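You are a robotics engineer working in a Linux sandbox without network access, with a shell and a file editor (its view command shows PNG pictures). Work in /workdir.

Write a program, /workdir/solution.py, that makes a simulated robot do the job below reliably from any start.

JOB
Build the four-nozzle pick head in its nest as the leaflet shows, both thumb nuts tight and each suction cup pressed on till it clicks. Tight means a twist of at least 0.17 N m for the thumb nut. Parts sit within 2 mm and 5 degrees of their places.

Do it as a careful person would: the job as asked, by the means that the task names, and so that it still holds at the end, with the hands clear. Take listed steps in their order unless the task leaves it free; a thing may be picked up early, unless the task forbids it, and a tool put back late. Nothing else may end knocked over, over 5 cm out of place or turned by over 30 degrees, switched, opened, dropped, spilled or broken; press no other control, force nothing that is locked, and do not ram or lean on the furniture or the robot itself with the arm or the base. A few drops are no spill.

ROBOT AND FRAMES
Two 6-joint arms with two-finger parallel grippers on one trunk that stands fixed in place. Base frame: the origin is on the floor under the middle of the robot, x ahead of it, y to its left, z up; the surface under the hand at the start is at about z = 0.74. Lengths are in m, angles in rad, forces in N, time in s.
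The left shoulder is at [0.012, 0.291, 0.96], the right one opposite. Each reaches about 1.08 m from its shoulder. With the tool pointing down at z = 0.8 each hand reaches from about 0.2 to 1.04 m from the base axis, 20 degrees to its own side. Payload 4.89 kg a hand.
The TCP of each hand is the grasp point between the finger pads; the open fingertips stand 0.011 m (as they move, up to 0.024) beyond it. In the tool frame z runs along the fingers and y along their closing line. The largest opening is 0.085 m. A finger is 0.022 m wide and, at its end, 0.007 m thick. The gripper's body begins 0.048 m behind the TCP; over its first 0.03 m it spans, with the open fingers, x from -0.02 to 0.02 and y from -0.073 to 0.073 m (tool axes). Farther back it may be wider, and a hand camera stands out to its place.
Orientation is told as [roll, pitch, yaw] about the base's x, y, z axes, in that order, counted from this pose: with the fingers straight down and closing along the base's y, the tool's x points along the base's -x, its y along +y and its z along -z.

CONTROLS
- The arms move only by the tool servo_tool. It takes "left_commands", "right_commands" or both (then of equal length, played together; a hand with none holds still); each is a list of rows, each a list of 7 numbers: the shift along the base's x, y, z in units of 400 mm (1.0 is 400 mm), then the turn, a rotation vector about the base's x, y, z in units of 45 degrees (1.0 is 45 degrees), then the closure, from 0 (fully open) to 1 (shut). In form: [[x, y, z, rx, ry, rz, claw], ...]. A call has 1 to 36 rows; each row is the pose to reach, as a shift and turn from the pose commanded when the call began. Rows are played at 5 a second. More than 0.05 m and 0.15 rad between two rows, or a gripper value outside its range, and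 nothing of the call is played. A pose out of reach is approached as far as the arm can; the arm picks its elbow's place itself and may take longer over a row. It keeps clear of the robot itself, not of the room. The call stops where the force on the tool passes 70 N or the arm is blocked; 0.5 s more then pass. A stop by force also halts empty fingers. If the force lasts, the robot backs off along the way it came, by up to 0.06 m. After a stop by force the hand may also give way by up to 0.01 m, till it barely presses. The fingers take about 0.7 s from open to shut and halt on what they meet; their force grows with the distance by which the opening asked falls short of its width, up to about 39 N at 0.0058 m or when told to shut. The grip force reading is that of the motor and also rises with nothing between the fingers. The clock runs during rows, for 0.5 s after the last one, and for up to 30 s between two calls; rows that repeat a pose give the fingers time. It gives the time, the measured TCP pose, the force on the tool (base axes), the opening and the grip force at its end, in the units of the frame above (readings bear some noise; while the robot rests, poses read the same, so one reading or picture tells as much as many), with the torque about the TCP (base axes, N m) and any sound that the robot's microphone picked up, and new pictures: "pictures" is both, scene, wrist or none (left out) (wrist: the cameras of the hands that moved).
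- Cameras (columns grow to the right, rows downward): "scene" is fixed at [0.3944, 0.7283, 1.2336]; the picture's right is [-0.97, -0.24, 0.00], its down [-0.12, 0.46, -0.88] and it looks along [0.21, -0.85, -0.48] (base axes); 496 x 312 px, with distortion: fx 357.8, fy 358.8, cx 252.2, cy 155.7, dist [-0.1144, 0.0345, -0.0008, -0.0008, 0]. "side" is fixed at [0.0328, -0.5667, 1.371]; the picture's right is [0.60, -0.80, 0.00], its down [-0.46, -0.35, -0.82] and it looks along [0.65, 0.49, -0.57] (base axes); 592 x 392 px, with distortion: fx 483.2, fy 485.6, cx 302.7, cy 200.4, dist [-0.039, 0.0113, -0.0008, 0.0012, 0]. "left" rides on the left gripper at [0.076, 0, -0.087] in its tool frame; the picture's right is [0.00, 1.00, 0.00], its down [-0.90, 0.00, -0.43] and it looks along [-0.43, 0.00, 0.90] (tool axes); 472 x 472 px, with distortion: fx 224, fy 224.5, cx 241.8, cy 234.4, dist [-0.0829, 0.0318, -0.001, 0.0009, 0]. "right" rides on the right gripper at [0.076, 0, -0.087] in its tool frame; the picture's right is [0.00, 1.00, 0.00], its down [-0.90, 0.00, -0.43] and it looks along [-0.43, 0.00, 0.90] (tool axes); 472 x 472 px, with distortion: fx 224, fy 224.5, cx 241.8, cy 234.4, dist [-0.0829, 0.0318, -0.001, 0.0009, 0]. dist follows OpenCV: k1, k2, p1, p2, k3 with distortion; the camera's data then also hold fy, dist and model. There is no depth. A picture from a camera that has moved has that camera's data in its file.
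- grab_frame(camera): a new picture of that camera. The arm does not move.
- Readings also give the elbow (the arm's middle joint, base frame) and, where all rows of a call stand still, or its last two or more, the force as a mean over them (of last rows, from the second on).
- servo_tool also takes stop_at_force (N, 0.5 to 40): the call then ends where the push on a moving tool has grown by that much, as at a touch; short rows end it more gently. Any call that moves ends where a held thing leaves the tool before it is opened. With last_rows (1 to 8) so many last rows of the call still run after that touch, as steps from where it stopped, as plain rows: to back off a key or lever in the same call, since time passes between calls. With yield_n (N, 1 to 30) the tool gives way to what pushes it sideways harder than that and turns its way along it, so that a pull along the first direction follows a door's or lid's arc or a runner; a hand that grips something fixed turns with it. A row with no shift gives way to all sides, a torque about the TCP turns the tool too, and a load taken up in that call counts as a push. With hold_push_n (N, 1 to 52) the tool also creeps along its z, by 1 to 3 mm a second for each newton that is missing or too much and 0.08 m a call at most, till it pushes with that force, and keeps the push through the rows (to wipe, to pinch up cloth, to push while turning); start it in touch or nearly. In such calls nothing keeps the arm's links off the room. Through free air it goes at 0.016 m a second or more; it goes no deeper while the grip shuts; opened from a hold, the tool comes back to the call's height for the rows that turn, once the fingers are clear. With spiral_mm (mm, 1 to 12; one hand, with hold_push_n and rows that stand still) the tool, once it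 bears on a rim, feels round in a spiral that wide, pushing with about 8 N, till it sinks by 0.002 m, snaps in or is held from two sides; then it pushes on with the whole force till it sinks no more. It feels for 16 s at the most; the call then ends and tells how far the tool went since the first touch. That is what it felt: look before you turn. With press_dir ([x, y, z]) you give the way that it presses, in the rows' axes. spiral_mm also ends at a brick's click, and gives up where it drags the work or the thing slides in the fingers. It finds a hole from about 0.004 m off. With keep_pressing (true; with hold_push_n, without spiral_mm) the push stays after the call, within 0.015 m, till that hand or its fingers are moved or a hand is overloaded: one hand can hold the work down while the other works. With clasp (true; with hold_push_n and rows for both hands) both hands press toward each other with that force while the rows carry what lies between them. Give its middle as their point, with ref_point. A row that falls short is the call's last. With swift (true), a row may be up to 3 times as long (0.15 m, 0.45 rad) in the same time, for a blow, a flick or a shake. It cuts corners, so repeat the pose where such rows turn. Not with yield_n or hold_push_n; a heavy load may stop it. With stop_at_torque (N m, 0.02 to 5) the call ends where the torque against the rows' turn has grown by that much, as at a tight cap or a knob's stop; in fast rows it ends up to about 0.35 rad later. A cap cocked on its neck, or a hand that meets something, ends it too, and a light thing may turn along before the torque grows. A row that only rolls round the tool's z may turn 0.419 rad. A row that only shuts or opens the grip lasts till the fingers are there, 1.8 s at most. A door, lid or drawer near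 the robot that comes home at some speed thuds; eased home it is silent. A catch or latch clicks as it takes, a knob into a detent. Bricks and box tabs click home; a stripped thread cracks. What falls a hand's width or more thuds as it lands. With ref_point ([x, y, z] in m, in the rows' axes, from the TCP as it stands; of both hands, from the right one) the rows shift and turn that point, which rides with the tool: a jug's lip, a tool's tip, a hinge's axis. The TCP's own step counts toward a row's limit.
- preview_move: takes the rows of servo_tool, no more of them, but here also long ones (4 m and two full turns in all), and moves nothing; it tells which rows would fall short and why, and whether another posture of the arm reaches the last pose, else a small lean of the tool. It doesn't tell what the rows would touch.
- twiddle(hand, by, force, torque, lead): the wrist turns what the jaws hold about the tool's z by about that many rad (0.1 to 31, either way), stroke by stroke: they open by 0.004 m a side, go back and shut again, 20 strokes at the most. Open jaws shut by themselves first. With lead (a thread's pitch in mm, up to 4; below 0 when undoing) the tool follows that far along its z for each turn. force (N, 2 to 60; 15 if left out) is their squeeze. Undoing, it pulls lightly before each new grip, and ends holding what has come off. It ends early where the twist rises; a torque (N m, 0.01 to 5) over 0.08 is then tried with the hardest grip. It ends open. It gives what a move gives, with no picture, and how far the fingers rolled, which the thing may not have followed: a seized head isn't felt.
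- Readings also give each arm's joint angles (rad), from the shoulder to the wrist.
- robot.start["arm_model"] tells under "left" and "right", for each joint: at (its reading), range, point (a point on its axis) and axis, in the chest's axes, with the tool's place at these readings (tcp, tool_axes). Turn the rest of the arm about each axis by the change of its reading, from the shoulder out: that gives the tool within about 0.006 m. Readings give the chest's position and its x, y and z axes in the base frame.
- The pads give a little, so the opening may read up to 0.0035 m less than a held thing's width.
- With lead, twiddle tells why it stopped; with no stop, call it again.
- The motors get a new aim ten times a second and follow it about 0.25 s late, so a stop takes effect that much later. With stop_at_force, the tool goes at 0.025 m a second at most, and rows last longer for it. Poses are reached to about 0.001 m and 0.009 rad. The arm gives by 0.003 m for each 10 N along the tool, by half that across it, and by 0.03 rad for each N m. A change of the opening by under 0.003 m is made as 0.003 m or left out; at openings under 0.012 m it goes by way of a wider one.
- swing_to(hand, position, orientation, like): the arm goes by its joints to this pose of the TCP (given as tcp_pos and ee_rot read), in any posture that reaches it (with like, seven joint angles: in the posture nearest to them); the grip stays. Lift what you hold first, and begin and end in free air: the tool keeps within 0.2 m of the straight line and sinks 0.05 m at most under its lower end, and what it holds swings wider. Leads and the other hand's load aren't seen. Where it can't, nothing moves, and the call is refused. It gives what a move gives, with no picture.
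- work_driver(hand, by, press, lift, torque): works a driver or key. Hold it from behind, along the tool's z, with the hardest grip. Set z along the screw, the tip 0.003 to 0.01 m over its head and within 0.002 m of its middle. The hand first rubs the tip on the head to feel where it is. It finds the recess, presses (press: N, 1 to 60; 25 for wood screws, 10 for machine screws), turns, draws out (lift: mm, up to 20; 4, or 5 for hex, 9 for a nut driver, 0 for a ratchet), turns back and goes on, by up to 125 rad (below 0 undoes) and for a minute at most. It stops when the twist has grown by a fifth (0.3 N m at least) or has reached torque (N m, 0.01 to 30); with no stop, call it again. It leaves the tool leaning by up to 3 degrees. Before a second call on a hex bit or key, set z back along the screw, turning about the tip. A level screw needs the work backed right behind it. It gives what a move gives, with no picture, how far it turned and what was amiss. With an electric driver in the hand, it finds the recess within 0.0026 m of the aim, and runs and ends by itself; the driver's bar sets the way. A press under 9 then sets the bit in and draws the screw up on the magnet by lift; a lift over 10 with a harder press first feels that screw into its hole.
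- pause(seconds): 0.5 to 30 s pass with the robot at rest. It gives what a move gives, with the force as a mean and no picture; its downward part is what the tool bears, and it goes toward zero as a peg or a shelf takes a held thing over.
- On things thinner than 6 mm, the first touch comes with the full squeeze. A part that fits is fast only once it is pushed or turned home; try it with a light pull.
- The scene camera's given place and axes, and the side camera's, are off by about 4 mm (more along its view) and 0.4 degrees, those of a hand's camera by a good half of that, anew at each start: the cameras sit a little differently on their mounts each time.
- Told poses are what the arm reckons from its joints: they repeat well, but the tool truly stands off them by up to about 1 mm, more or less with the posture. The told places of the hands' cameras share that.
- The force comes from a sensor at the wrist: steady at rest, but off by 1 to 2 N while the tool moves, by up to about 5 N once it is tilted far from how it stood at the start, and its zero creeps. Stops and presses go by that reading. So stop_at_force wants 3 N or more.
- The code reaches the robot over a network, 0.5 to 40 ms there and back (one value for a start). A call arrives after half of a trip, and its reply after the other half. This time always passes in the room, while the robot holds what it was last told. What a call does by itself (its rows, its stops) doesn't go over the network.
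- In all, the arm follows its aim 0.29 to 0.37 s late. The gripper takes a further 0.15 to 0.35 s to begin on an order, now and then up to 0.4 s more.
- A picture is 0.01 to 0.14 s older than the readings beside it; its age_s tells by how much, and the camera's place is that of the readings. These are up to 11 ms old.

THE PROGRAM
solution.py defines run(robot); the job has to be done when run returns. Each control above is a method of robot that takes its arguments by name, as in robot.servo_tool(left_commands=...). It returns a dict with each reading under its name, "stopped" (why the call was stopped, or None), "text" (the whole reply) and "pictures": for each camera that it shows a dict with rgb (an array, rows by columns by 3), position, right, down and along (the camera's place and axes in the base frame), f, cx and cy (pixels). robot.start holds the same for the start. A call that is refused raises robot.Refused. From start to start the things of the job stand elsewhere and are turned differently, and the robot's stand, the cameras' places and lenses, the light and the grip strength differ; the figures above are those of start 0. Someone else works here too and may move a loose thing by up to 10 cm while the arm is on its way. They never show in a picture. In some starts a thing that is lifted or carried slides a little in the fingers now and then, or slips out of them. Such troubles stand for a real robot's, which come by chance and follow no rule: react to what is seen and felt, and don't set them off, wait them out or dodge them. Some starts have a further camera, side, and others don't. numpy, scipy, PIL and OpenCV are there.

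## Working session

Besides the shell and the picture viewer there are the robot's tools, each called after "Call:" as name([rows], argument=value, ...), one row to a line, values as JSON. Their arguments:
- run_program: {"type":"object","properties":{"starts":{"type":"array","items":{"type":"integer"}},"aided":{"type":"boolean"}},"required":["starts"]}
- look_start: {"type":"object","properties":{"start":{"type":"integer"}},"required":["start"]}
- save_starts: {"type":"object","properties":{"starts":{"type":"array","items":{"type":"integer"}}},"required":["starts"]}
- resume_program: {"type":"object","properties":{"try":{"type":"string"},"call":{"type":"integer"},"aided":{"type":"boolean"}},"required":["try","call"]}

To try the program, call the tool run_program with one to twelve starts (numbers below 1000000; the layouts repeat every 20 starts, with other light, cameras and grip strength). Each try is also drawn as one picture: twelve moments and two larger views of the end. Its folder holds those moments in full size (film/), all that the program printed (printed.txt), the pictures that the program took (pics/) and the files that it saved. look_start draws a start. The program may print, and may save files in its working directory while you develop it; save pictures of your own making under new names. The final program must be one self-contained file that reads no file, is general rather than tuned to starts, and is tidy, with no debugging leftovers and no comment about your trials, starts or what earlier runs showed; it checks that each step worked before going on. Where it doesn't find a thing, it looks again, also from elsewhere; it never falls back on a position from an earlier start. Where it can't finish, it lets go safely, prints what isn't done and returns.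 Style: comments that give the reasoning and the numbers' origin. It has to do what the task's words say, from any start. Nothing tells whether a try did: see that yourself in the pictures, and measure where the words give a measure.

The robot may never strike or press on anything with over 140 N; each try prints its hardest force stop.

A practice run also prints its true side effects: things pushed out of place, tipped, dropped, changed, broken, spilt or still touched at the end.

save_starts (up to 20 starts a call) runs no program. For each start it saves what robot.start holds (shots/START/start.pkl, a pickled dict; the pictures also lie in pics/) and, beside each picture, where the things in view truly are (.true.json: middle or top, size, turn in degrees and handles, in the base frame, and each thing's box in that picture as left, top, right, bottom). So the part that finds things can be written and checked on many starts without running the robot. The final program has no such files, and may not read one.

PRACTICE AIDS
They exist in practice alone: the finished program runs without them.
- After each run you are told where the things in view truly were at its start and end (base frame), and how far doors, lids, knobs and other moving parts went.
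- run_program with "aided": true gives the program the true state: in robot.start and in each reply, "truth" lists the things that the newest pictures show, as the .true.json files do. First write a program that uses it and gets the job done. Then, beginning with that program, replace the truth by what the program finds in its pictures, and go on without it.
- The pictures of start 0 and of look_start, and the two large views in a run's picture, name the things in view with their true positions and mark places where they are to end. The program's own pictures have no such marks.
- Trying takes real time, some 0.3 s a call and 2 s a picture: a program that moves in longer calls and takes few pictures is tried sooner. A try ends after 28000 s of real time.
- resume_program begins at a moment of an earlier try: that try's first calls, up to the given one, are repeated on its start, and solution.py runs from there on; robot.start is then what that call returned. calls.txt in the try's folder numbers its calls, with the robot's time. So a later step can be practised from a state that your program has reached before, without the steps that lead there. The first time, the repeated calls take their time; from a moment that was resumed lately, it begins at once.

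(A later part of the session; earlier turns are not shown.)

Call:
run_program(starts=[2023,2040,2046,2051,2055,2059,1143,1148])

```text
start 2023: the program ran to its end; ended at 1168 s after 477 calls; force stops 0; side effects: none; picture: runs/027_start2023/film.png
truly, at the start (base frame, m): manifold block middle [0.74, 0.018, 0.777], turned -82.0 degrees; guide bush middle [0.549, 0.372, 0.753], turned -23.0 degrees; nozzle shaft middle [0.521, 0.206, 0.777], turned -95.0 degrees; guide bush middle [0.684, 0.111, 0.753], turned -71.0 degrees; nozzle shaft middle [0.518, 0.164, 0.777], turned -95.0 degrees; guide bush middle [0.464, 0.038, 0.748], turned 167.0 degrees; nozzle shaft middle [0.515, 0.122, 0.777], turned -95.0 degrees; guide bush middle [0.679, 0.365, 0.753], turned 149.0 degrees; nozzle shaft middle [0.511, 0.08, 0.777], turned -95.0 degrees; spacer sleeve middle [0.654, 0.058, 0.747], turned 93.0 degrees; spacer sleeve middle [0.567, -0.191, 0.767], turned 148.0 degrees; keeper bar middle [0.418, -0.197, 0.744], turned 78.0 degrees; suction cup middle [0.407, -0.246, 0.759], turned -92.0 degrees; suction cup middle [0.391, -0.338, 0.751], turned -147.0 degrees; suction cup middle [0.657, -0.379, 0.751], turned -165.0 degrees; suction cup middle [0.575, -0.12, 0.761], turned 24.0 degrees
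truly, at the end (base frame, m): manifold block middle [0.605, -0.01, 0.787], turned -90.0 degrees; guide bush middle [0.605, -0.023, 0.773], turned -23.0 degrees; nozzle shaft middle [0.605, -0.023, 0.797], turned -93.0 degrees; guide bush middle [0.605, 0.029, 0.773], turned -74.0 degrees; nozzle shaft middle [0.605, 0.029, 0.797], turned -101.0 degrees; guide bush middle [0.605, -0.049, 0.773], turned 145.0 degrees; nozzle shaft middle [0.605, -0.049, 0.797], turned 164.0 degrees; guide bush middle [0.605, 0.003, 0.773], turned 147.0 degrees; nozzle shaft middle [0.605, 0.002, 0.797], turned -99.0 degrees; spacer sleeve middle [0.605, -0.086, 0.791], turned 7.0 degrees; spacer sleeve middle [0.605, 0.065, 0.791], turned 147.0 degrees; keeper bar middle [0.606, -0.01, 0.812], turned 90.0 degrees; suction cup middle [0.605, 0.029, 0.831], turned -92.0 degrees; suction cup middle [0.605, -0.049, 0.831], turned -131.0 degrees; suction cup middle [0.605, -0.023, 0.831], turned -165.0 degrees; suction cup middle [0.605, 0.003, 0.831], turned 40.0 degrees
the shaft did not go home; trying again
the shaft did not go home; trying again
the left hand was stopped: stopped in row 8 (left hand): the held thing left the tool; the commanded pose is now the measured one; trying again
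the shaft is not where it was; trying again
the right hand was stopped: stopped in row 12 (right hand): the held thing left the tool; the commanded pose is now the measured one; trying again
The pick head is built.

start 2040: the program ran to its end; ended at 1422 s after 590 calls; force stops 0; side effects: none; picture: runs/027_start2040/film.png
truly, at the start (base frame, m): manifold block middle [0.7, -0.219, 0.777], turned 92.0 degrees; guide bush middle [0.446, -0.06, 0.761], turned -105.0 degrees; nozzle shaft middle [0.706, 0.21, 0.777], turned -83.0 degrees; guide bush middle [0.601, -0.133, 0.758], turned -90.0 degrees; nozzle shaft middle [0.711, 0.168, 0.777], turned -83.0 degrees; guide bush middle [0.659, 0.308, 0.753], turned -163.0 degrees; nozzle shaft middle [0.716, 0.126, 0.777], turned -83.0 degrees; guide bush middle [0.602, -0.026, 0.758], turned -88.0 degrees; nozzle shaft middle [0.722, 0.085, 0.777], turned -83.0 degrees; spacer sleeve middle [0.457, -0.209, 0.757], turned -48.0 degrees; spacer sleeve middle [0.737, -0.083, 0.757], turned -39.0 degrees; keeper bar middle [0.43, -0.07, 0.744], turned -145.0 degrees; suction cup middle [0.592, -0.223, 0.76], turned -5.0 degrees; suction cup middle [0.527, -0.23, 0.751], turned 167.0 degrees; suction cup middle [0.76, -0.214, 0.751], turned 105.0 degrees; suction cup middle [0.751, -0.16, 0.751], turned 62.0 degrees
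truly, at the end (base frame, m): manifold block middle [0.605, -0.06, 0.787], turned 90.0 degrees; guide bush middle [0.605, -0.047, 0.773], turned -103.0 degrees; nozzle shaft middle [0.606, -0.099, 0.797], turned -107.0 degrees; guide bush middle [0.605, -0.099, 0.773], turned 67.0 degrees; nozzle shaft middle [0.605, -0.047, 0.797], turned -83.0 degrees; guide bush middle [0.605, -0.073, 0.773], turned -165.0 degrees; nozzle shaft middle [0.605, -0.073, 0.797], turned -147.0 degrees; guide bush middle [0.606, -0.021, 0.773], turned -33.0 degrees; nozzle shaft middle [0.606, -0.021, 0.797], turned -82.0 degrees; spacer sleeve middle [0.605, -0.136, 0.791], turned -52.0 degrees; spacer sleeve middle [0.605, 0.016, 0.791], turned -46.0 degrees; keeper bar middle [0.605, -0.06, 0.812], turned -90.0 degrees; suction cup middle [0.605, -0.021, 0.831], turned -5.0 degrees; suction cup middle [0.605, -0.099, 0.831], turned 168.0 degrees; suction cup middle [0.606, -0.073, 0.831], turned 105.0 degrees; suction cup middle [0.605, -0.047, 0.831], turned 63.0 degrees
the right hand was stopped: stopped in row 8 (right hand): the held thing left the tool; the commanded pose is now the measured one; trying again
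the shaft did not go home; trying again
the left hand was stopped: stopped in row 8 (left hand): the held thing left the tool; the commanded pose is now the measured one; trying again
the left hand was stopped: stopped in row 10 (left hand): the held thing left the tool; the commanded pose is now the measured one; trying again
the shaft is not where it was; trying again
the shaft is not plain to see in its place; trying again
the shaft is not where it was; trying again
the left hand was stopped: stopped in row 5 (left hand): the held thing left the tool; the commanded pose is now the measured one; trying again
the shaft is not where it was; trying again
the left hand was stopped: stopped in row 10 (left hand): the held thing left the tool; the commanded pose is now the measured one; trying again
the shaft is not where it was; trying again
the nut did not go home; trying again
the blue cup is not where it was; trying again
The pick head is built.

start 2046: the program ran to its end; ended at 548 s after 278 calls; force stops 0; side effects: none; picture: runs/027_start2046/film.png
truly, at the start (base frame, m): manifold block middle [0.73, 0.006, 0.777], turned -89.0 degrees; guide bush middle [0.57, 0.098, 0.748], turned -87.0 degrees; nozzle shaft middle [0.661, 0.247, 0.777], turned -87.0 degrees; guide bush middle [0.523, 0.045, 0.753], turned -90.0 degrees; nozzle shaft middle [0.664, 0.205, 0.777], turned -87.0 degrees; guide bush middle [0.5, -0.075, 0.753], turned -24.0 degrees; nozzle shaft middle [0.666, 0.164, 0.777], turned -87.0 degrees; guide bush middle [0.741, 0.208, 0.753], turned -165.0 degrees; nozzle shaft middle [0.668, 0.122, 0.777], turned -87.0 degrees; spacer sleeve middle [0.596, -0.285, 0.767], turned -49.0 degrees; spacer sleeve middle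 [0.662, -0.218, 0.757], turned -127.0 degrees; keeper bar middle [0.523, 0.185, 0.744], turned 98.0 degrees; suction cup middle [0.452, -0.118, 0.751], turned -95.0 degrees; suction cup middle [0.529, 0.007, 0.751], turned -96.0 degrees; suction cup middle [0.492, -0.116, 0.751], turned -127.0 degrees; suction cup middle [0.432, -0.169, 0.751], turned -47.0 degrees
truly, at the end (base frame, m): manifold block middle [0.43, 0.066, 0.777], turned -89.0 degrees; guide bush middle [0.57, 0.098, 0.748], turned -87.0 degrees; nozzle shaft middle [0.661, 0.247, 0.777], turned -87.0 degrees; guide bush middle [0.523, 0.045, 0.753], turned -90.0 degrees; nozzle shaft middle [0.664, 0.205, 0.777], turned -87.0 degrees; guide bush middle [0.5, -0.075, 0.753], turned -24.0 degrees; nozzle shaft middle [0.666, 0.164, 0.777], turned -87.0 degrees; guide bush middle [0.741, 0.208, 0.753], turned -165.0 degrees; nozzle shaft middle [0.668, 0.122, 0.777], turned -87.0 degrees; spacer sleeve middle [0.596, -0.285, 0.767], turned -49.0 degrees; spacer sleeve middle [0.662, -0.218, 0.757], turned -127.0 degrees; keeper bar middle [0.523, 0.185, 0.744], turned 98.0 degrees; suction cup middle [0.452, -0.118, 0.751], turned -95.0 degrees; suction cup middle [0.529, 0.007, 0.751], turned -96.0 degrees; suction cup middle [0.492, -0.116, 0.751], turned -127.0 degrees; suction cup middle [0.432, -0.169, 0.751], turned -47.0 degrees
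the fingers missed the nut; trying again
the fingers missed the nut; trying again
the block did not go home; trying again
the block did not go home; trying again
the block did not go home; trying again
the block did not go home; trying again
the block did not go home; trying again
the block did not go home; trying again
the block did not go home; trying again
Not fitted: block, bush, bush, bush, bush, shaft, shaft, shaft, shaft, sleeve, sleeve, bar, nut, nut, black cup, black cup, blue cup, blue cup

start 2051: the program ran to its end; ended at 1081 s after 435 calls; force stops 0; side effects: none; picture: runs/027_start2051/film.png
truly, at the start (base frame, m): manifold block middle [0.846, 0.023, 0.777], turned 89.0 degrees; guide bush middle [0.793, 0.063, 0.753], turned 74.0 degrees; nozzle shaft middle [0.808, 0.391, 0.777], turned -97.0 degrees; guide bush middle [0.87, 0.235, 0.753], turned -22.0 degrees; nozzle shaft middle [0.802, 0.35, 0.777], turned -97.0 degrees; guide bush middle [0.655, 0.116, 0.753], turned -115.0 degrees; nozzle shaft middle [0.797, 0.308, 0.777], turned -97.0 degrees; guide bush middle [0.623, -0.053, 0.753], turned 74.0 degrees; nozzle shaft middle [0.792, 0.266, 0.777], turned -97.0 degrees; spacer sleeve middle [0.844, 0.148, 0.757], turned 173.0 degrees; spacer sleeve middle [0.615, 0.133, 0.757], turned 33.0 degrees; keeper bar middle [0.534, 0.237, 0.744], turned 110.0 degrees; suction cup middle [0.925, -0.148, 0.751], turned 127.0 degrees; suction cup middle [0.715, -0.221, 0.76], turned -41.0 degrees; suction cup middle [0.859, -0.134, 0.751], turned -87.0 degrees; suction cup middle [0.648, 0.044, 0.751], turned -15.0 degrees
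truly, at the end (base frame, m): manifold block middle [0.755, 0.09, 0.787], turned 90.0 degrees; guide bush middle [0.755, 0.129, 0.773], turned 152.0 degrees; nozzle shaft middle [0.755, 0.077, 0.797], turned -105.0 degrees; guide bush middle [0.755, 0.051, 0.773], turned -19.0 degrees; nozzle shaft middle [0.755, 0.103, 0.797], turned -95.0 degrees; guide bush middle [0.755, 0.103, 0.773], turned -113.0 degrees; nozzle shaft middle [0.755, 0.129, 0.797], turned -91.0 degrees; guide bush middle [0.755, 0.077, 0.773], turned 81.0 degrees; nozzle shaft middle [0.755, 0.051, 0.797], turned -28.0 degrees; spacer sleeve middle [0.756, 0.166, 0.791], turned 172.0 degrees; spacer sleeve middle [0.756, 0.014, 0.791], turned 33.0 degrees; keeper bar middle [0.755, 0.09, 0.812], turned 90.0 degrees; suction cup middle [0.755, 0.077, 0.831], turned 129.0 degrees; suction cup middle [0.755, 0.051, 0.831], turned -42.0 degrees; suction cup middle [0.755, 0.129, 0.831], turned -87.0 degrees; suction cup middle [0.755, 0.103, 0.831], turned -14.0 degrees
the shaft did not go home; trying again
the left hand was stopped: stopped in row 9 (left hand): the held thing left the tool; the commanded pose is now the measured one; trying again
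the shaft did not go home; trying again
the shaft did not go home; trying again
the shaft met something on the bench; trying again
the shaft met something on the bench; trying again
the shaft met something on the bench; trying again
the right hand was stopped: stopped in row 16 (right hand): the held thing left the tool; the commanded pose is now the measured one; trying again
the nut did not go home; trying again
The pick head is built.

start 2055: the program ran to its end; ended at 1602 s after 740 calls; force stops 0; side effects: none; picture: runs/027_start2055/film.png
truly, at the start (base frame, m): manifold block middle [0.747, 0.1, 0.777], turned -96.0 degrees; guide bush middle [0.622, 0.431, 0.753], turned 17.0 degrees; nozzle shaft middle [0.53, 0.372, 0.777], turned -62.0 degrees; guide bush middle [0.69, 0.201, 0.753], turned -160.0 degrees; nozzle shaft middle [0.55, 0.335, 0.777], turned -62.0 degrees; guide bush middle [0.424, -0.015, 0.753], turned -102.0 degrees; nozzle shaft middle [0.569, 0.298, 0.777], turned -62.0 degrees; guide bush middle [0.59, -0.087, 0.758], turned 5.0 degrees; nozzle shaft middle [0.589, 0.261, 0.777], turned -62.0 degrees; spacer sleeve middle [0.522, 0.084, 0.757], turned 21.0 degrees; spacer sleeve middle [0.488, -0.349, 0.757], turned 59.0 degrees; keeper bar middle [0.418, -0.092, 0.744], turned -122.0 degrees; suction cup middle [0.552, -0.302, 0.751], turned 162.0 degrees; suction cup middle [0.653, 0.015, 0.747], turned -87.0 degrees; suction cup middle [0.604, -0.145, 0.76], turned 159.0 degrees; suction cup middle [0.74, -0.08, 0.751], turned -145.0 degrees
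truly, at the end (base frame, m): manifold block middle [0.605, 0.04, 0.787], turned 90.0 degrees; guide bush middle [0.605, 0.027, 0.773], turned 17.0 degrees; nozzle shaft middle [0.605, 0.027, 0.797], turned -61.0 degrees; guide bush middle [0.605, 0.079, 0.773], turned -160.0 degrees; nozzle shaft middle [0.605, 0.054, 0.797], turned -61.0 degrees; guide bush middle [0.605, 0.053, 0.773], turned -101.0 degrees; nozzle shaft middle [0.605, 0.08, 0.797], turned -62.0 degrees; guide bush middle [0.605, 0.001, 0.773], turned -74.0 degrees; nozzle shaft middle [0.605, 0.002, 0.797], turned 91.0 degrees; spacer sleeve middle [0.605, 0.116, 0.791], turned 21.0 degrees; spacer sleeve middle [0.605, -0.036, 0.791], turned 43.0 degrees; keeper bar middle [0.605, 0.041, 0.812], turned -90.0 degrees; suction cup middle [0.605, 0.027, 0.831], turned 163.0 degrees; suction cup middle [0.49, 0.015, 0.751], turned -45.0 degrees; suction cup middle [0.605, 0.08, 0.831], turned 159.0 degrees; suction cup middle [0.605, 0.054, 0.832], turned -145.0 degrees
the shaft did not go home; trying again
the shaft did not go home; trying again
the shaft is not where it was; trying again
the nut is not where it was; trying again
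the blue cup did not click; trying again
the blue cup did not click; trying again
the blue cup did not click; trying again
the blue cup did not click; trying again
the blue cup did not click; trying again
the blue cup did not click; trying again
the blue cup did not click; trying again
the blue cup did not click; trying again
the blue cup did not click; trying again
Not fitted: blue cup

start 2059: the program ran to its end; ended at 1159 s after 354 calls; force stops 0; side effects: none; picture: runs/027_start2059/film.png
truly, at the start (base frame, m): manifold block middle [0.834, -0.042, 0.777], turned -94.0 degrees; guide bush middle [0.587, 0.22, 0.753], turned -145.0 degrees; nozzle shaft middle [0.776, 0.272, 0.777], turned -107.0 degrees; guide bush middle [0.616, 0.17, 0.753], turned -113.0 degrees; nozzle shaft middle [0.764, 0.232, 0.777], turned -107.0 degrees; guide bush middle [0.763, -0.065, 0.753], turned 10.0 degrees; nozzle shaft middle [0.751, 0.192, 0.777], turned -107.0 degrees; guide bush middle [0.867, 0.113, 0.753], turned 48.0 degrees; nozzle shaft middle [0.738, 0.152, 0.777], turned -107.0 degrees; spacer sleeve middle [0.547, -0.199, 0.757], turned -83.0 degrees; spacer sleeve middle [0.623, -0.184, 0.757], turned 166.0 degrees; keeper bar middle [0.502, -0.088, 0.744], turned 13.0 degrees; suction cup middle [0.563, -0.077, 0.759], turned 72.0 degrees; suction cup middle [0.863, -0.213, 0.751], turned 57.0 degrees; suction cup middle [0.767, 0.054, 0.751], turned -164.0 degrees; suction cup middle [0.735, -0.317, 0.76], turned 7.0 degrees
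truly, at the end (base frame, m): manifold block middle [0.705, -0.01, 0.787], turned -90.0 degrees; guide bush middle [0.705, -0.048, 0.773], turned -143.0 degrees; nozzle shaft middle [0.705, -0.022, 0.797], turned -106.0 degrees; guide bush middle [0.705, 0.004, 0.773], turned -114.0 degrees; nozzle shaft middle [0.705, -0.049, 0.797], turned -104.0 degrees; guide bush middle [0.705, 0.03, 0.773], turned 26.0 degrees; nozzle shaft middle [0.705, 0.004, 0.797], turned -107.0 degrees; guide bush middle [0.705, -0.022, 0.773], turned 45.0 degrees; nozzle shaft middle [0.705, 0.029, 0.797], turned -106.0 degrees; spacer sleeve middle [0.705, -0.085, 0.791], turned -83.0 degrees; spacer sleeve middle [0.705, 0.067, 0.791], turned 172.0 degrees; keeper bar middle [0.705, -0.01, 0.812], turned 90.0 degrees; suction cup middle [0.705, -0.022, 0.831], turned 73.0 degrees; suction cup middle [0.705, 0.004, 0.831], turned 56.0 degrees; suction cup middle [0.705, 0.029, 0.831], turned -104.0 degrees; suction cup middle [0.705, -0.048, 0.831], turned 7.0 degrees
the shaft did not go home; trying again
the shaft did not go home; trying again
the shaft is not plain to see in its place; trying again
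The pick head is built.

start 1143: the program ran to its end; ended at 1102 s after 483 calls; force stops 0; side effects: none; picture: runs/027_start1143/film.png
truly, at the start (base frame, m): manifold block middle [0.74, 0.018, 0.777], turned -82.0 degrees; guide bush middle [0.549, 0.372, 0.753], turned -23.0 degrees; nozzle shaft middle [0.521, 0.206, 0.777], turned -95.0 degrees; guide bush middle [0.684, 0.111, 0.753], turned -71.0 degrees; nozzle shaft middle [0.518, 0.164, 0.777], turned -95.0 degrees; guide bush middle [0.464, 0.038, 0.748], turned 167.0 degrees; nozzle shaft middle [0.515, 0.122, 0.777], turned -95.0 degrees; guide bush middle [0.679, 0.365, 0.753], turned 149.0 degrees; nozzle shaft middle [0.511, 0.08, 0.777], turned -95.0 degrees; spacer sleeve middle [0.654, 0.058, 0.747], turned 93.0 degrees; spacer sleeve middle [0.567, -0.191, 0.767], turned 148.0 degrees; keeper bar middle [0.418, -0.197, 0.744], turned 78.0 degrees; suction cup middle [0.407, -0.246, 0.759], turned -92.0 degrees; suction cup middle [0.391, -0.338, 0.751], turned -147.0 degrees; suction cup middle [0.657, -0.379, 0.751], turned -165.0 degrees; suction cup middle [0.575, -0.12, 0.761], turned 24.0 degrees
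truly, at the end (base frame, m): manifold block middle [0.605, -0.01, 0.787], turned -90.0 degrees; guide bush middle [0.605, 0.003, 0.773], turned -23.0 degrees; nozzle shaft middle [0.605, -0.049, 0.797], turned -94.0 degrees; guide bush middle [0.605, 0.029, 0.773], turned -70.0 degrees; nozzle shaft middle [0.605, -0.023, 0.797], turned -113.0 degrees; guide bush middle [0.605, -0.023, 0.773], turned 157.0 degrees; nozzle shaft middle [0.605, 0.003, 0.797], turned -94.0 degrees; guide bush middle [0.605, -0.049, 0.773], turned 161.0 degrees; nozzle shaft middle [0.604, 0.029, 0.797], turned -93.0 degrees; spacer sleeve middle [0.605, -0.086, 0.791], turned 16.0 degrees; spacer sleeve middle [0.605, 0.065, 0.791], turned 148.0 degrees; keeper bar middle [0.605, -0.01, 0.812], turned 90.0 degrees; suction cup middle [0.605, -0.023, 0.831], turned -162.0 degrees; suction cup middle [0.605, -0.049, 0.831], turned -147.0 degrees; suction cup middle [0.605, 0.029, 0.832], turned -166.0 degrees; suction cup middle [0.605, 0.003, 0.831], turned 39.0 degrees
sabotage; trying again
sabotage; trying again
sabotage; trying again
the right hand was stopped: stopped in row 4 (right hand): the held thing left the tool; the commanded pose is now the measured one; trying again
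sabotage; trying again
The pick head is built.

start 1148: the program ran to its end; ended at 985 s after 389 calls; force stops 0; side effects: none; picture: runs/027_start1148/film.png
truly, at the start (base frame, m): manifold block middle [0.773, -0.149, 0.777], turned 111.0 degrees; guide bush middle [0.527, 0.163, 0.748], turned 11.0 degrees; nozzle shaft middle [0.63, 0.341, 0.777], turned -94.0 degrees; guide bush middle [0.765, 0.08, 0.753], turned -100.0 degrees; nozzle shaft middle [0.627, 0.3, 0.777], turned -94.0 degrees; guide bush middle [0.589, 0.424, 0.753], turned 59.0 degrees; nozzle shaft middle [0.624, 0.258, 0.777], turned -94.0 degrees; guide bush middle [0.737, 0.191, 0.753], turned -110.0 degrees; nozzle shaft middle [0.622, 0.216, 0.777], turned -94.0 degrees; spacer sleeve middle [0.528, -0.18, 0.757], turned 2.0 degrees; spacer sleeve middle [0.516, 0.008, 0.757], turned -134.0 degrees; keeper bar middle [0.49, 0.074, 0.744], turned -126.0 degrees; suction cup middle [0.774, -0.352, 0.751], turned -88.0 degrees; suction cup middle [0.505, -0.079, 0.751], turned -105.0 degrees; suction cup middle [0.504, 0.093, 0.759], turned -172.0 degrees; suction cup middle [0.654, -0.223, 0.76], turned -56.0 degrees
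truly, at the end (base frame, m): manifold block middle [0.655, 0.04, 0.787], turned 90.0 degrees; guide bush middle [0.655, 0.001, 0.773], turned 34.0 degrees; nozzle shaft middle [0.655, 0.001, 0.797], turned -94.0 degrees; guide bush middle [0.655, 0.079, 0.773], turned -100.0 degrees; nozzle shaft middle [0.656, 0.027, 0.797], turned -110.0 degrees; guide bush middle [0.655, 0.027, 0.773], turned 56.0 degrees; nozzle shaft middle [0.655, 0.053, 0.797], turned -93.0 degrees; guide bush middle [0.655, 0.053, 0.773], turned -110.0 degrees; nozzle shaft middle [0.656, 0.079, 0.797], turned -94.0 degrees; spacer sleeve middle [0.655, -0.036, 0.791], turned 3.0 degrees; spacer sleeve middle [0.655, 0.116, 0.791], turned -134.0 degrees; keeper bar middle [0.655, 0.04, 0.812], turned -90.0 degrees; suction cup middle [0.656, 0.027, 0.832], turned -79.0 degrees; suction cup middle [0.655, 0.053, 0.831], turned -105.0 degrees; suction cup middle [0.655, 0.079, 0.831], turned -169.0 degrees; suction cup middle [0.655, 0.001, 0.831], turned -55.0 degrees
sabotage; trying again
sabotage; trying again
sabotage; trying again
sabotage; trying again
The pick head is built.
```

```bash
cd /workdir && head -60 runs/027_start2046/dev.txt | cut -c1-260; echo; grep -n "blue cup" runs/027_start2055/dev.txt | cut -c1-200 | head -40; sed -n '/STEP 17/,$p' runs/027_start2055/dev.txt | cut -c1-160 | head -50
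```

```text
#55 58s inspect nut [0.614 -0.089 0.75] [0 0 1] 0.361
#55 58s ==== STEP 0 block 55
#55 58s stock nes 0.58 sha 0.82 rac 0.91 blo 0.92 bar 0.93 sha 0.66 sha 0.65 sha 0.67 sha 0.62 bla 0.93 bla 0.93 blu 0.91 nut 0.90 blu 0.89 bus 0.88 sle 0.86 sle 0.85 bus 0.82 bus 0.82 bus 0.81 nut 0.36
#55 58s ASIDE nut [0.614 -0.089 0.75] [0 0 1] -> [0.445 -0.01 0.74] [0 0 1]
#55 58s SLIDE nut -2.14 5.41
#58 58s hover nut right [0.279 -0.069 0] 0.644
#60 58s grip nut [1.014 -0.257 2.97] 0
#61 58s PRINT the fingers missed the nut; trying again
#73 179s inspect nut [0.592 -0.171 0.763] [-0.008 0.963 0.268] 0.4
#73 179s ASIDE nut [0.592 -0.171 0.763] [-0.008 0.963 0.268] -> [0.43 -0.04 0.74] [0 -0 1]
#76 179s hover nut right [0.127 -0.051 0] 0.318
#78 179s grip nut [0.259 -0.168 0.594] 0
#79 179s PRINT the fingers missed the nut; trying again
#87 283s SLIDE block 2.82 1.81
#90 284s hover block right [-0.026 0.13 0] 0.928
#92 284s grip block [-0.375 0.22 0.222] 34
#94 284s tap [0.096 -0.426 17.28] [0.1 -1 -3.1] stopped in row 1 (right hand): touch
#95 284s tap [0.696 0.674 17.38] [-0.2 -0.8 -2.9] stopped in row 4 (right hand): touch
#96 284s tap [0.196 -0.826 17.38] [-0.2 -0.6 -2.4] stopped in row 4 (right hand): touch
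#97 284s tap [-1.104 0.874 17.28] [-0.4 -1 -3] stopped in row 4 (right hand): touch
#98 284s tap [1.296 0.674 17.28] [0.1 -1 -2.2] stopped in row 4 (right hand): touch
#99 284s tap [-0.404 -1.626 17.08] [0.1 -1.3 -2] stopped in row 4 (right hand): touch
#100 284s tap [-1.004 2.274 17.48] [-0.2 -0.9 -2.3] stopped in row 4 (right hand): touch
#101 284s tap [0.996 -1.926 16.88] [0 -0.7 -1.8] stopped in row 4 (right hand): touch
#102 284s tap [-0.904 -0.326 17.08] [0.2 -1.2 -2.6] stopped in row 4 (right hand): touch
#103 284s tap [0.196 -0.026 17.28] [-0.2 -0.5 -2.5] stopped in row 4 (right hand): touch
#104 284s tap [1.996 1.274 17.08] [-0.1 -0.6 -2.8] stopped in row 4 (right hand): touch
#105 284s tap [0.496 2.674 17.08] [0.3 -1.2 -2.8] stopped in row 4 (right hand): touch
#106 284s tap [-2.204 0.974 16.78] [-0.1 -0.8 -2.6] stopped in row 4 (right hand): touch
#107 284s tap [-1.904 -1.826 17.18] [0.3 -0.5 -2.5] stopped in row 4 (right hand): touch
#108 284s tap [-0.604 -2.126 17.08] [-0.2 -1.1 -2.7] stopped in row 4 (right hand): touch
#109 284s tap [1.996 -1.026 17.38] [-0.2 -1.4 -2.1] stopped in row 4 (right hand): touch
#109 284s PRINT the block did not go home; trying again
#111 287s tap [0.026 -0.126 4.576] [0 -1 -3.8] stopped in row 1 (right hand): touch
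#114 287s placed block [0.43 0.065 0.74] 0.922
#114 287s SLIDE block -3.02 1.6
#117 287s hover block right [0.2 -0.065 0] 0.94
#119 287s grip block [-0.356 0.013 -0.268] 34
#121 287s tap [0.196 0.282 14.58] [0.2 -0.9 -2.3] stopped in row 1 (right hand): touch
#122 287s tap [0.196 0.282 14.48] [-0.2 -0.6 -1.2] stopped in row 4 (right hand): touch
#123 287s tap [1.296 -0.018 14.58] [0.7 -0.8 -1.6] stopped in row 4 (right hand): touch
#124 287s tap [-2.004 -0.018 14.78] [0.1 -0.9 -2.8] stopped in row 4 (right hand): touch
#125 287s tap [1.096 1.382 14.58] [0.3 -0.3 -1.8] stopped in row 4 (right hand): touch
#126 287s tap [-0.804 -1.318 14.58] [0.4 -0.9 -2.2] stopped in row 4 (right hand): touch
#127 287s tap [-0.904 1.082 14.48] [-0.3 -0.9 -2.3] stopped in row 4 (right hand): touch
#128 287s tap [1.196 -1.018 14.88] [0.3 -0.9 -2.2] stopped in row 4 (right hand): touch
#129 287s tap [-0.004 -0.318 14.38] [0 -1 -2.4] stopped in row 4 (right hand): touch
#130 287s tap [-0.304 -0.318 14.38] [0.5 -1.4 -2.4] stopped in row 4 (right hand): touch
#131 287s tap [1.996 1.682 14.28] [-0.5 -1 -1.8] stopped in row 4 (right hand): touch
#132 287s tap [-0.004 2.282 14.68] [0.2 -1.2 -1.6] stopped in row 4 (right hand): touch
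#133 287s tap [-1.404 0.782 14.58] [0 -0.9 -1.4] stopped in row 4 (right hand): touch
#134 287s tap [-2.104 -1.318 14.88] [0 -0.9 -1.8] stopped in row 4 (right hand): touch
#135 287s tap [0.296 -1.918 14.78] [0.2 -1.1 -1.9] stopped in row 4 (right hand): touch
#136 287s tap [0.796 -1.418 14.78] [-0.2 -0.9 -2.6] stopped in row 4 (right hand): touch
#136 287s PRINT the block did not go home; trying again
#138 292s tap [0.326 -0.018 5.678] [-0.4 -1 -3.5] stopped in row 1 (right hand): touch
#141 292s placed block [0.43 0.065 0.74] 0.913
#144 293s hover block right [0.081 -0.41 0] 0.944
#146 293s grip block [-0.204 0.479 -0.391] 34
#148 293s tap [0.296 0.199 13.9] [0.4 -0.2 -2.3] stopped in row 1 (right hand): touch

158:#397 140s ==== STEP 16 blue cup 397
159:#397 140s SLIDE blue cup -4.24 3.2
160:#400 141s hover blue cup right [0.136 0.035 0] 0.863
161:#402 141s grip blue cup [-0.274 0.693 -0.085] 14.9
164:#408 141s ==== STEP 17 blue cup 408
165:#412 142s inspect blue cup [0.643 0.015 0.748] [0.997 -0.031 0.068] 0.872
166:#412 143s ASIDE blue cup [0.643 0.015 0.748] [0.997 -0.031 0.068] -> [0.505 0.015 0.74] [-0 0 1]
167:#415 143s hover blue cup right [0.019 -0.011 0] 0.423
168:#417 143s grip blue cup [-0.052 -0.456 -0.463] 14.9
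170:#423 144s placed blue cup [0.506 0.013 0.74] 0.893
171:#423 144s SLIDE blue cup 5.3 3.14
172:#426 144s hover blue cup right [0.24 0.05 0] 0.889
173:#428 144s grip blue cup [0.129 0.143 0.407] 14.4
190:#453 144s PRINT the blue cup did not click; trying again
192:#458 145s placed blue cup [0.504 0.016 0.74] 0.871
193:#461 145s hover blue cup right [0.073 -0.202 0] 0.863
194:#463 145s grip blue cup [-0.142 -0.043 0.262] 14.4
211:#488 145s PRINT the blue cup did not click; trying again
213:#493 145s placed blue cup [0.489 0.015 0.74] 0.874
214:#496 146s hover blue cup right [0.019 -0.026 0] 0.881
215:#498 146s grip blue cup [0.028 -0.198 0.462] 14.4
232:#523 146s PRINT the blue cup did not click; trying again
234:#528 146s placed blue cup [0.49 0.014 0.74] 0.867
235:#531 147s hover blue cup right [-0.003 -0.157 0] 0.863
236:#533 147s grip blue cup [-0.116 0.288 -0.238] 14.4
253:#558 147s PRINT the blue cup did not click; trying again
255:#563 147s placed blue cup [0.49 0.014 0.74] 0.877
256:#566 147s hover blue cup right [0.061 0.21 0] 0.875
257:#568 147s grip blue cup [-0.058 -0.235 -0.438] 14.4
274:#593 148s PRINT the blue cup did not click; trying again
276:#598 148s placed blue cup [0.488 0.014 0.74] 0.888
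277:#601 148s hover blue cup right [0 0.043 0] 0.865
278:#603 148s grip blue cup [-0.146 -0.559 0.062] 14.4
295:#628 148s PRINT the blue cup did not click; trying again
297:#633 149s placed blue cup [0.49 0.014 0.74] 0.871
298:#636 149s hover blue cup right [0.012 -0.077 0] 0.859
299:#638 149s grip blue cup [-0.391 0.033 0.162] 14.4
316:#663 149s PRINT the blue cup did not click; trying again
318:#668 150s placed blue cup [0.49 0.015 0.74] 0.869
319:#671 150s hover blue cup right [0.025 -0.22 0] 0.881
#408 141s ==== STEP 17 blue cup 408
#412 142s inspect blue cup [0.643 0.015 0.748] [0.997 -0.031 0.068] 0.872
#412 143s ASIDE blue cup [0.643 0.015 0.748] [0.997 -0.031 0.068] -> [0.505 0.015 0.74] [-0 0 1]
#415 143s hover blue cup right [0.019 -0.011 0] 0.423
#417 143s grip blue cup [-0.052 -0.456 -0.463] 14.9
#420 143s tap [0.387 -0.434 1.245] [-0.4 0.2 1.1] stopped in row 1 (right hand): touch
#423 144s placed blue cup [0.506 0.013 0.74] 0.893
#423 144s SLIDE blue cup 5.3 3.14
#426 144s hover blue cup right [0.24 0.05 0] 0.889
#428 144s grip blue cup [0.129 0.143 0.407] 14.4
#430 144s tap [0.058 0.432 12.64] [-0.6 -0.4 1] stopped in row 1 (right hand): touch
#431 144s press [0.458 0.232 12.24] [-2.6 -0.8 18.6] False None
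#433 144s tap [0.158 0.032 12.64] [0 0 1.5] stopped in row 4 (right hand): touch
#434 144s press [0.558 0.332 12.24] [-2.2 -1.5 20.4] False None
#436 144s tap [0.558 0.232 12.54] [-0.5 0.1 1.6] stopped in row 4 (right hand): touch
#437 144s press [0.658 -0.068 12.24] [-1.9 -1.3 18.9] False None
#439 144s tap [-0.942 -0.168 12.54] [0 0 1] stopped in row 4 (right hand): touch
#440 144s press [-0.642 0.232 12.04] [-0.2 -1.7 20.4] False None
#442 144s tap [-0.342 0.832 12.64] [-0.5 0 1.5] stopped in row 4 (right hand): touch
#443 144s press [0.158 1.032 12.24] [-1.1 -2.4 20] False None
#445 144s tap [-1.442 -0.868 12.34] [-0.6 -0.1 1.8] stopped in row 4 (right hand): touch
#446 144s press [-0.942 -1.068 11.84] [-2.1 -1.4 21.1] False None
#448 144s tap [-1.242 0.232 11.34] [0.8 -0.7 1.6] stopped in row 4 (right hand): touch
#449 144s press [0.158 0.432 10.44] [-1.4 -4.6 20.8] False None
#451 144s tap [-0.642 -0.468 10.94] [-0.2 -0.1 1.5] stopped in row 4 (right hand): touch
#452 144s press [0.458 -0.568 10.44] [-1.3 -1 20.8] False None
#453 144s PRINT the blue cup did not click; trying again
#455 145s tap [-1.24 0.154 3.244] [-0.4 0.5 0.4] stopped in row 1 (right hand): touch
#458 145s placed blue cup [0.504 0.016 0.74] 0.871
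#461 145s hover blue cup right [0.073 -0.202 0] 0.863
#463 145s grip blue cup [-0.142 -0.043 0.262] 14.4
#465 145s tap [0.458 0.079 8.1] [-1.1 0 1] stopped in row 1 (right hand): touch
#466 145s press [0.558 0.379 7.6] [-2.8 -1.1 21.2] False None
#468 145s tap [0.158 -0.121 7.9] [-0.7 -0.3 1.8] stopped in row 4 (right hand): touch
#469 145s press [0.458 -0.121 7.6] [-2.4 -0.8 20.8] False None
#471 145s tap [0.458 -0.021 7.9] [-0.6 -0.4 1.8] stopped in row 4 (right hand): touch
#472 145s press [0.558 -0.021 7.6] [-2.1 -1.1 21.2] False None
#474 145s tap [-1.242 -0.621 8] [1 1.1 2.1] stopped in row 4 (right hand): touch
#475 145s press [-0.342 0.579 7.5] [-0.1 -1.4 20.8] False None
#477 145s tap [-0.142 0.079 7.8] [-0.6 0.1 1.5] stopped in row 4 (right hand): touch
#478 145s press [0.258 0.579 7.6] [-2.4 -0.8 20.9] False None
#480 145s tap [-0.942 -0.621 7.9] [0.2 1.6 2.1] stopped in row 4 (right hand): touch
#481 145s press [-0.242 -0.721 7.4] [-0.7 0.9 20.3] False None
#483 145s tap [-0.942 0.179 7.7] [-0.4 0.2 1.1] stopped in row 4 (right hand): touch
#484 145s press [-0.542 0.579 7.5] [-0.3 -0.9 19.9] False None
#486 145s tap [-0.642 -0.621 7.7] [0 0.4 1.5] stopped in row 4 (right hand): touch
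#487 145s press [0.258 -0.821 7.5] [-0.9 0.1 20.2] False None
#488 145s PRINT the blue cup did not click; trying again
#490 145s tap [-0.44 -0.199 -0.1] [-0.1 0.1 0.5] stopped in row 1 (right hand): touch
#493 145s placed blue cup [0.489 0.015 0.74] 0.874
```

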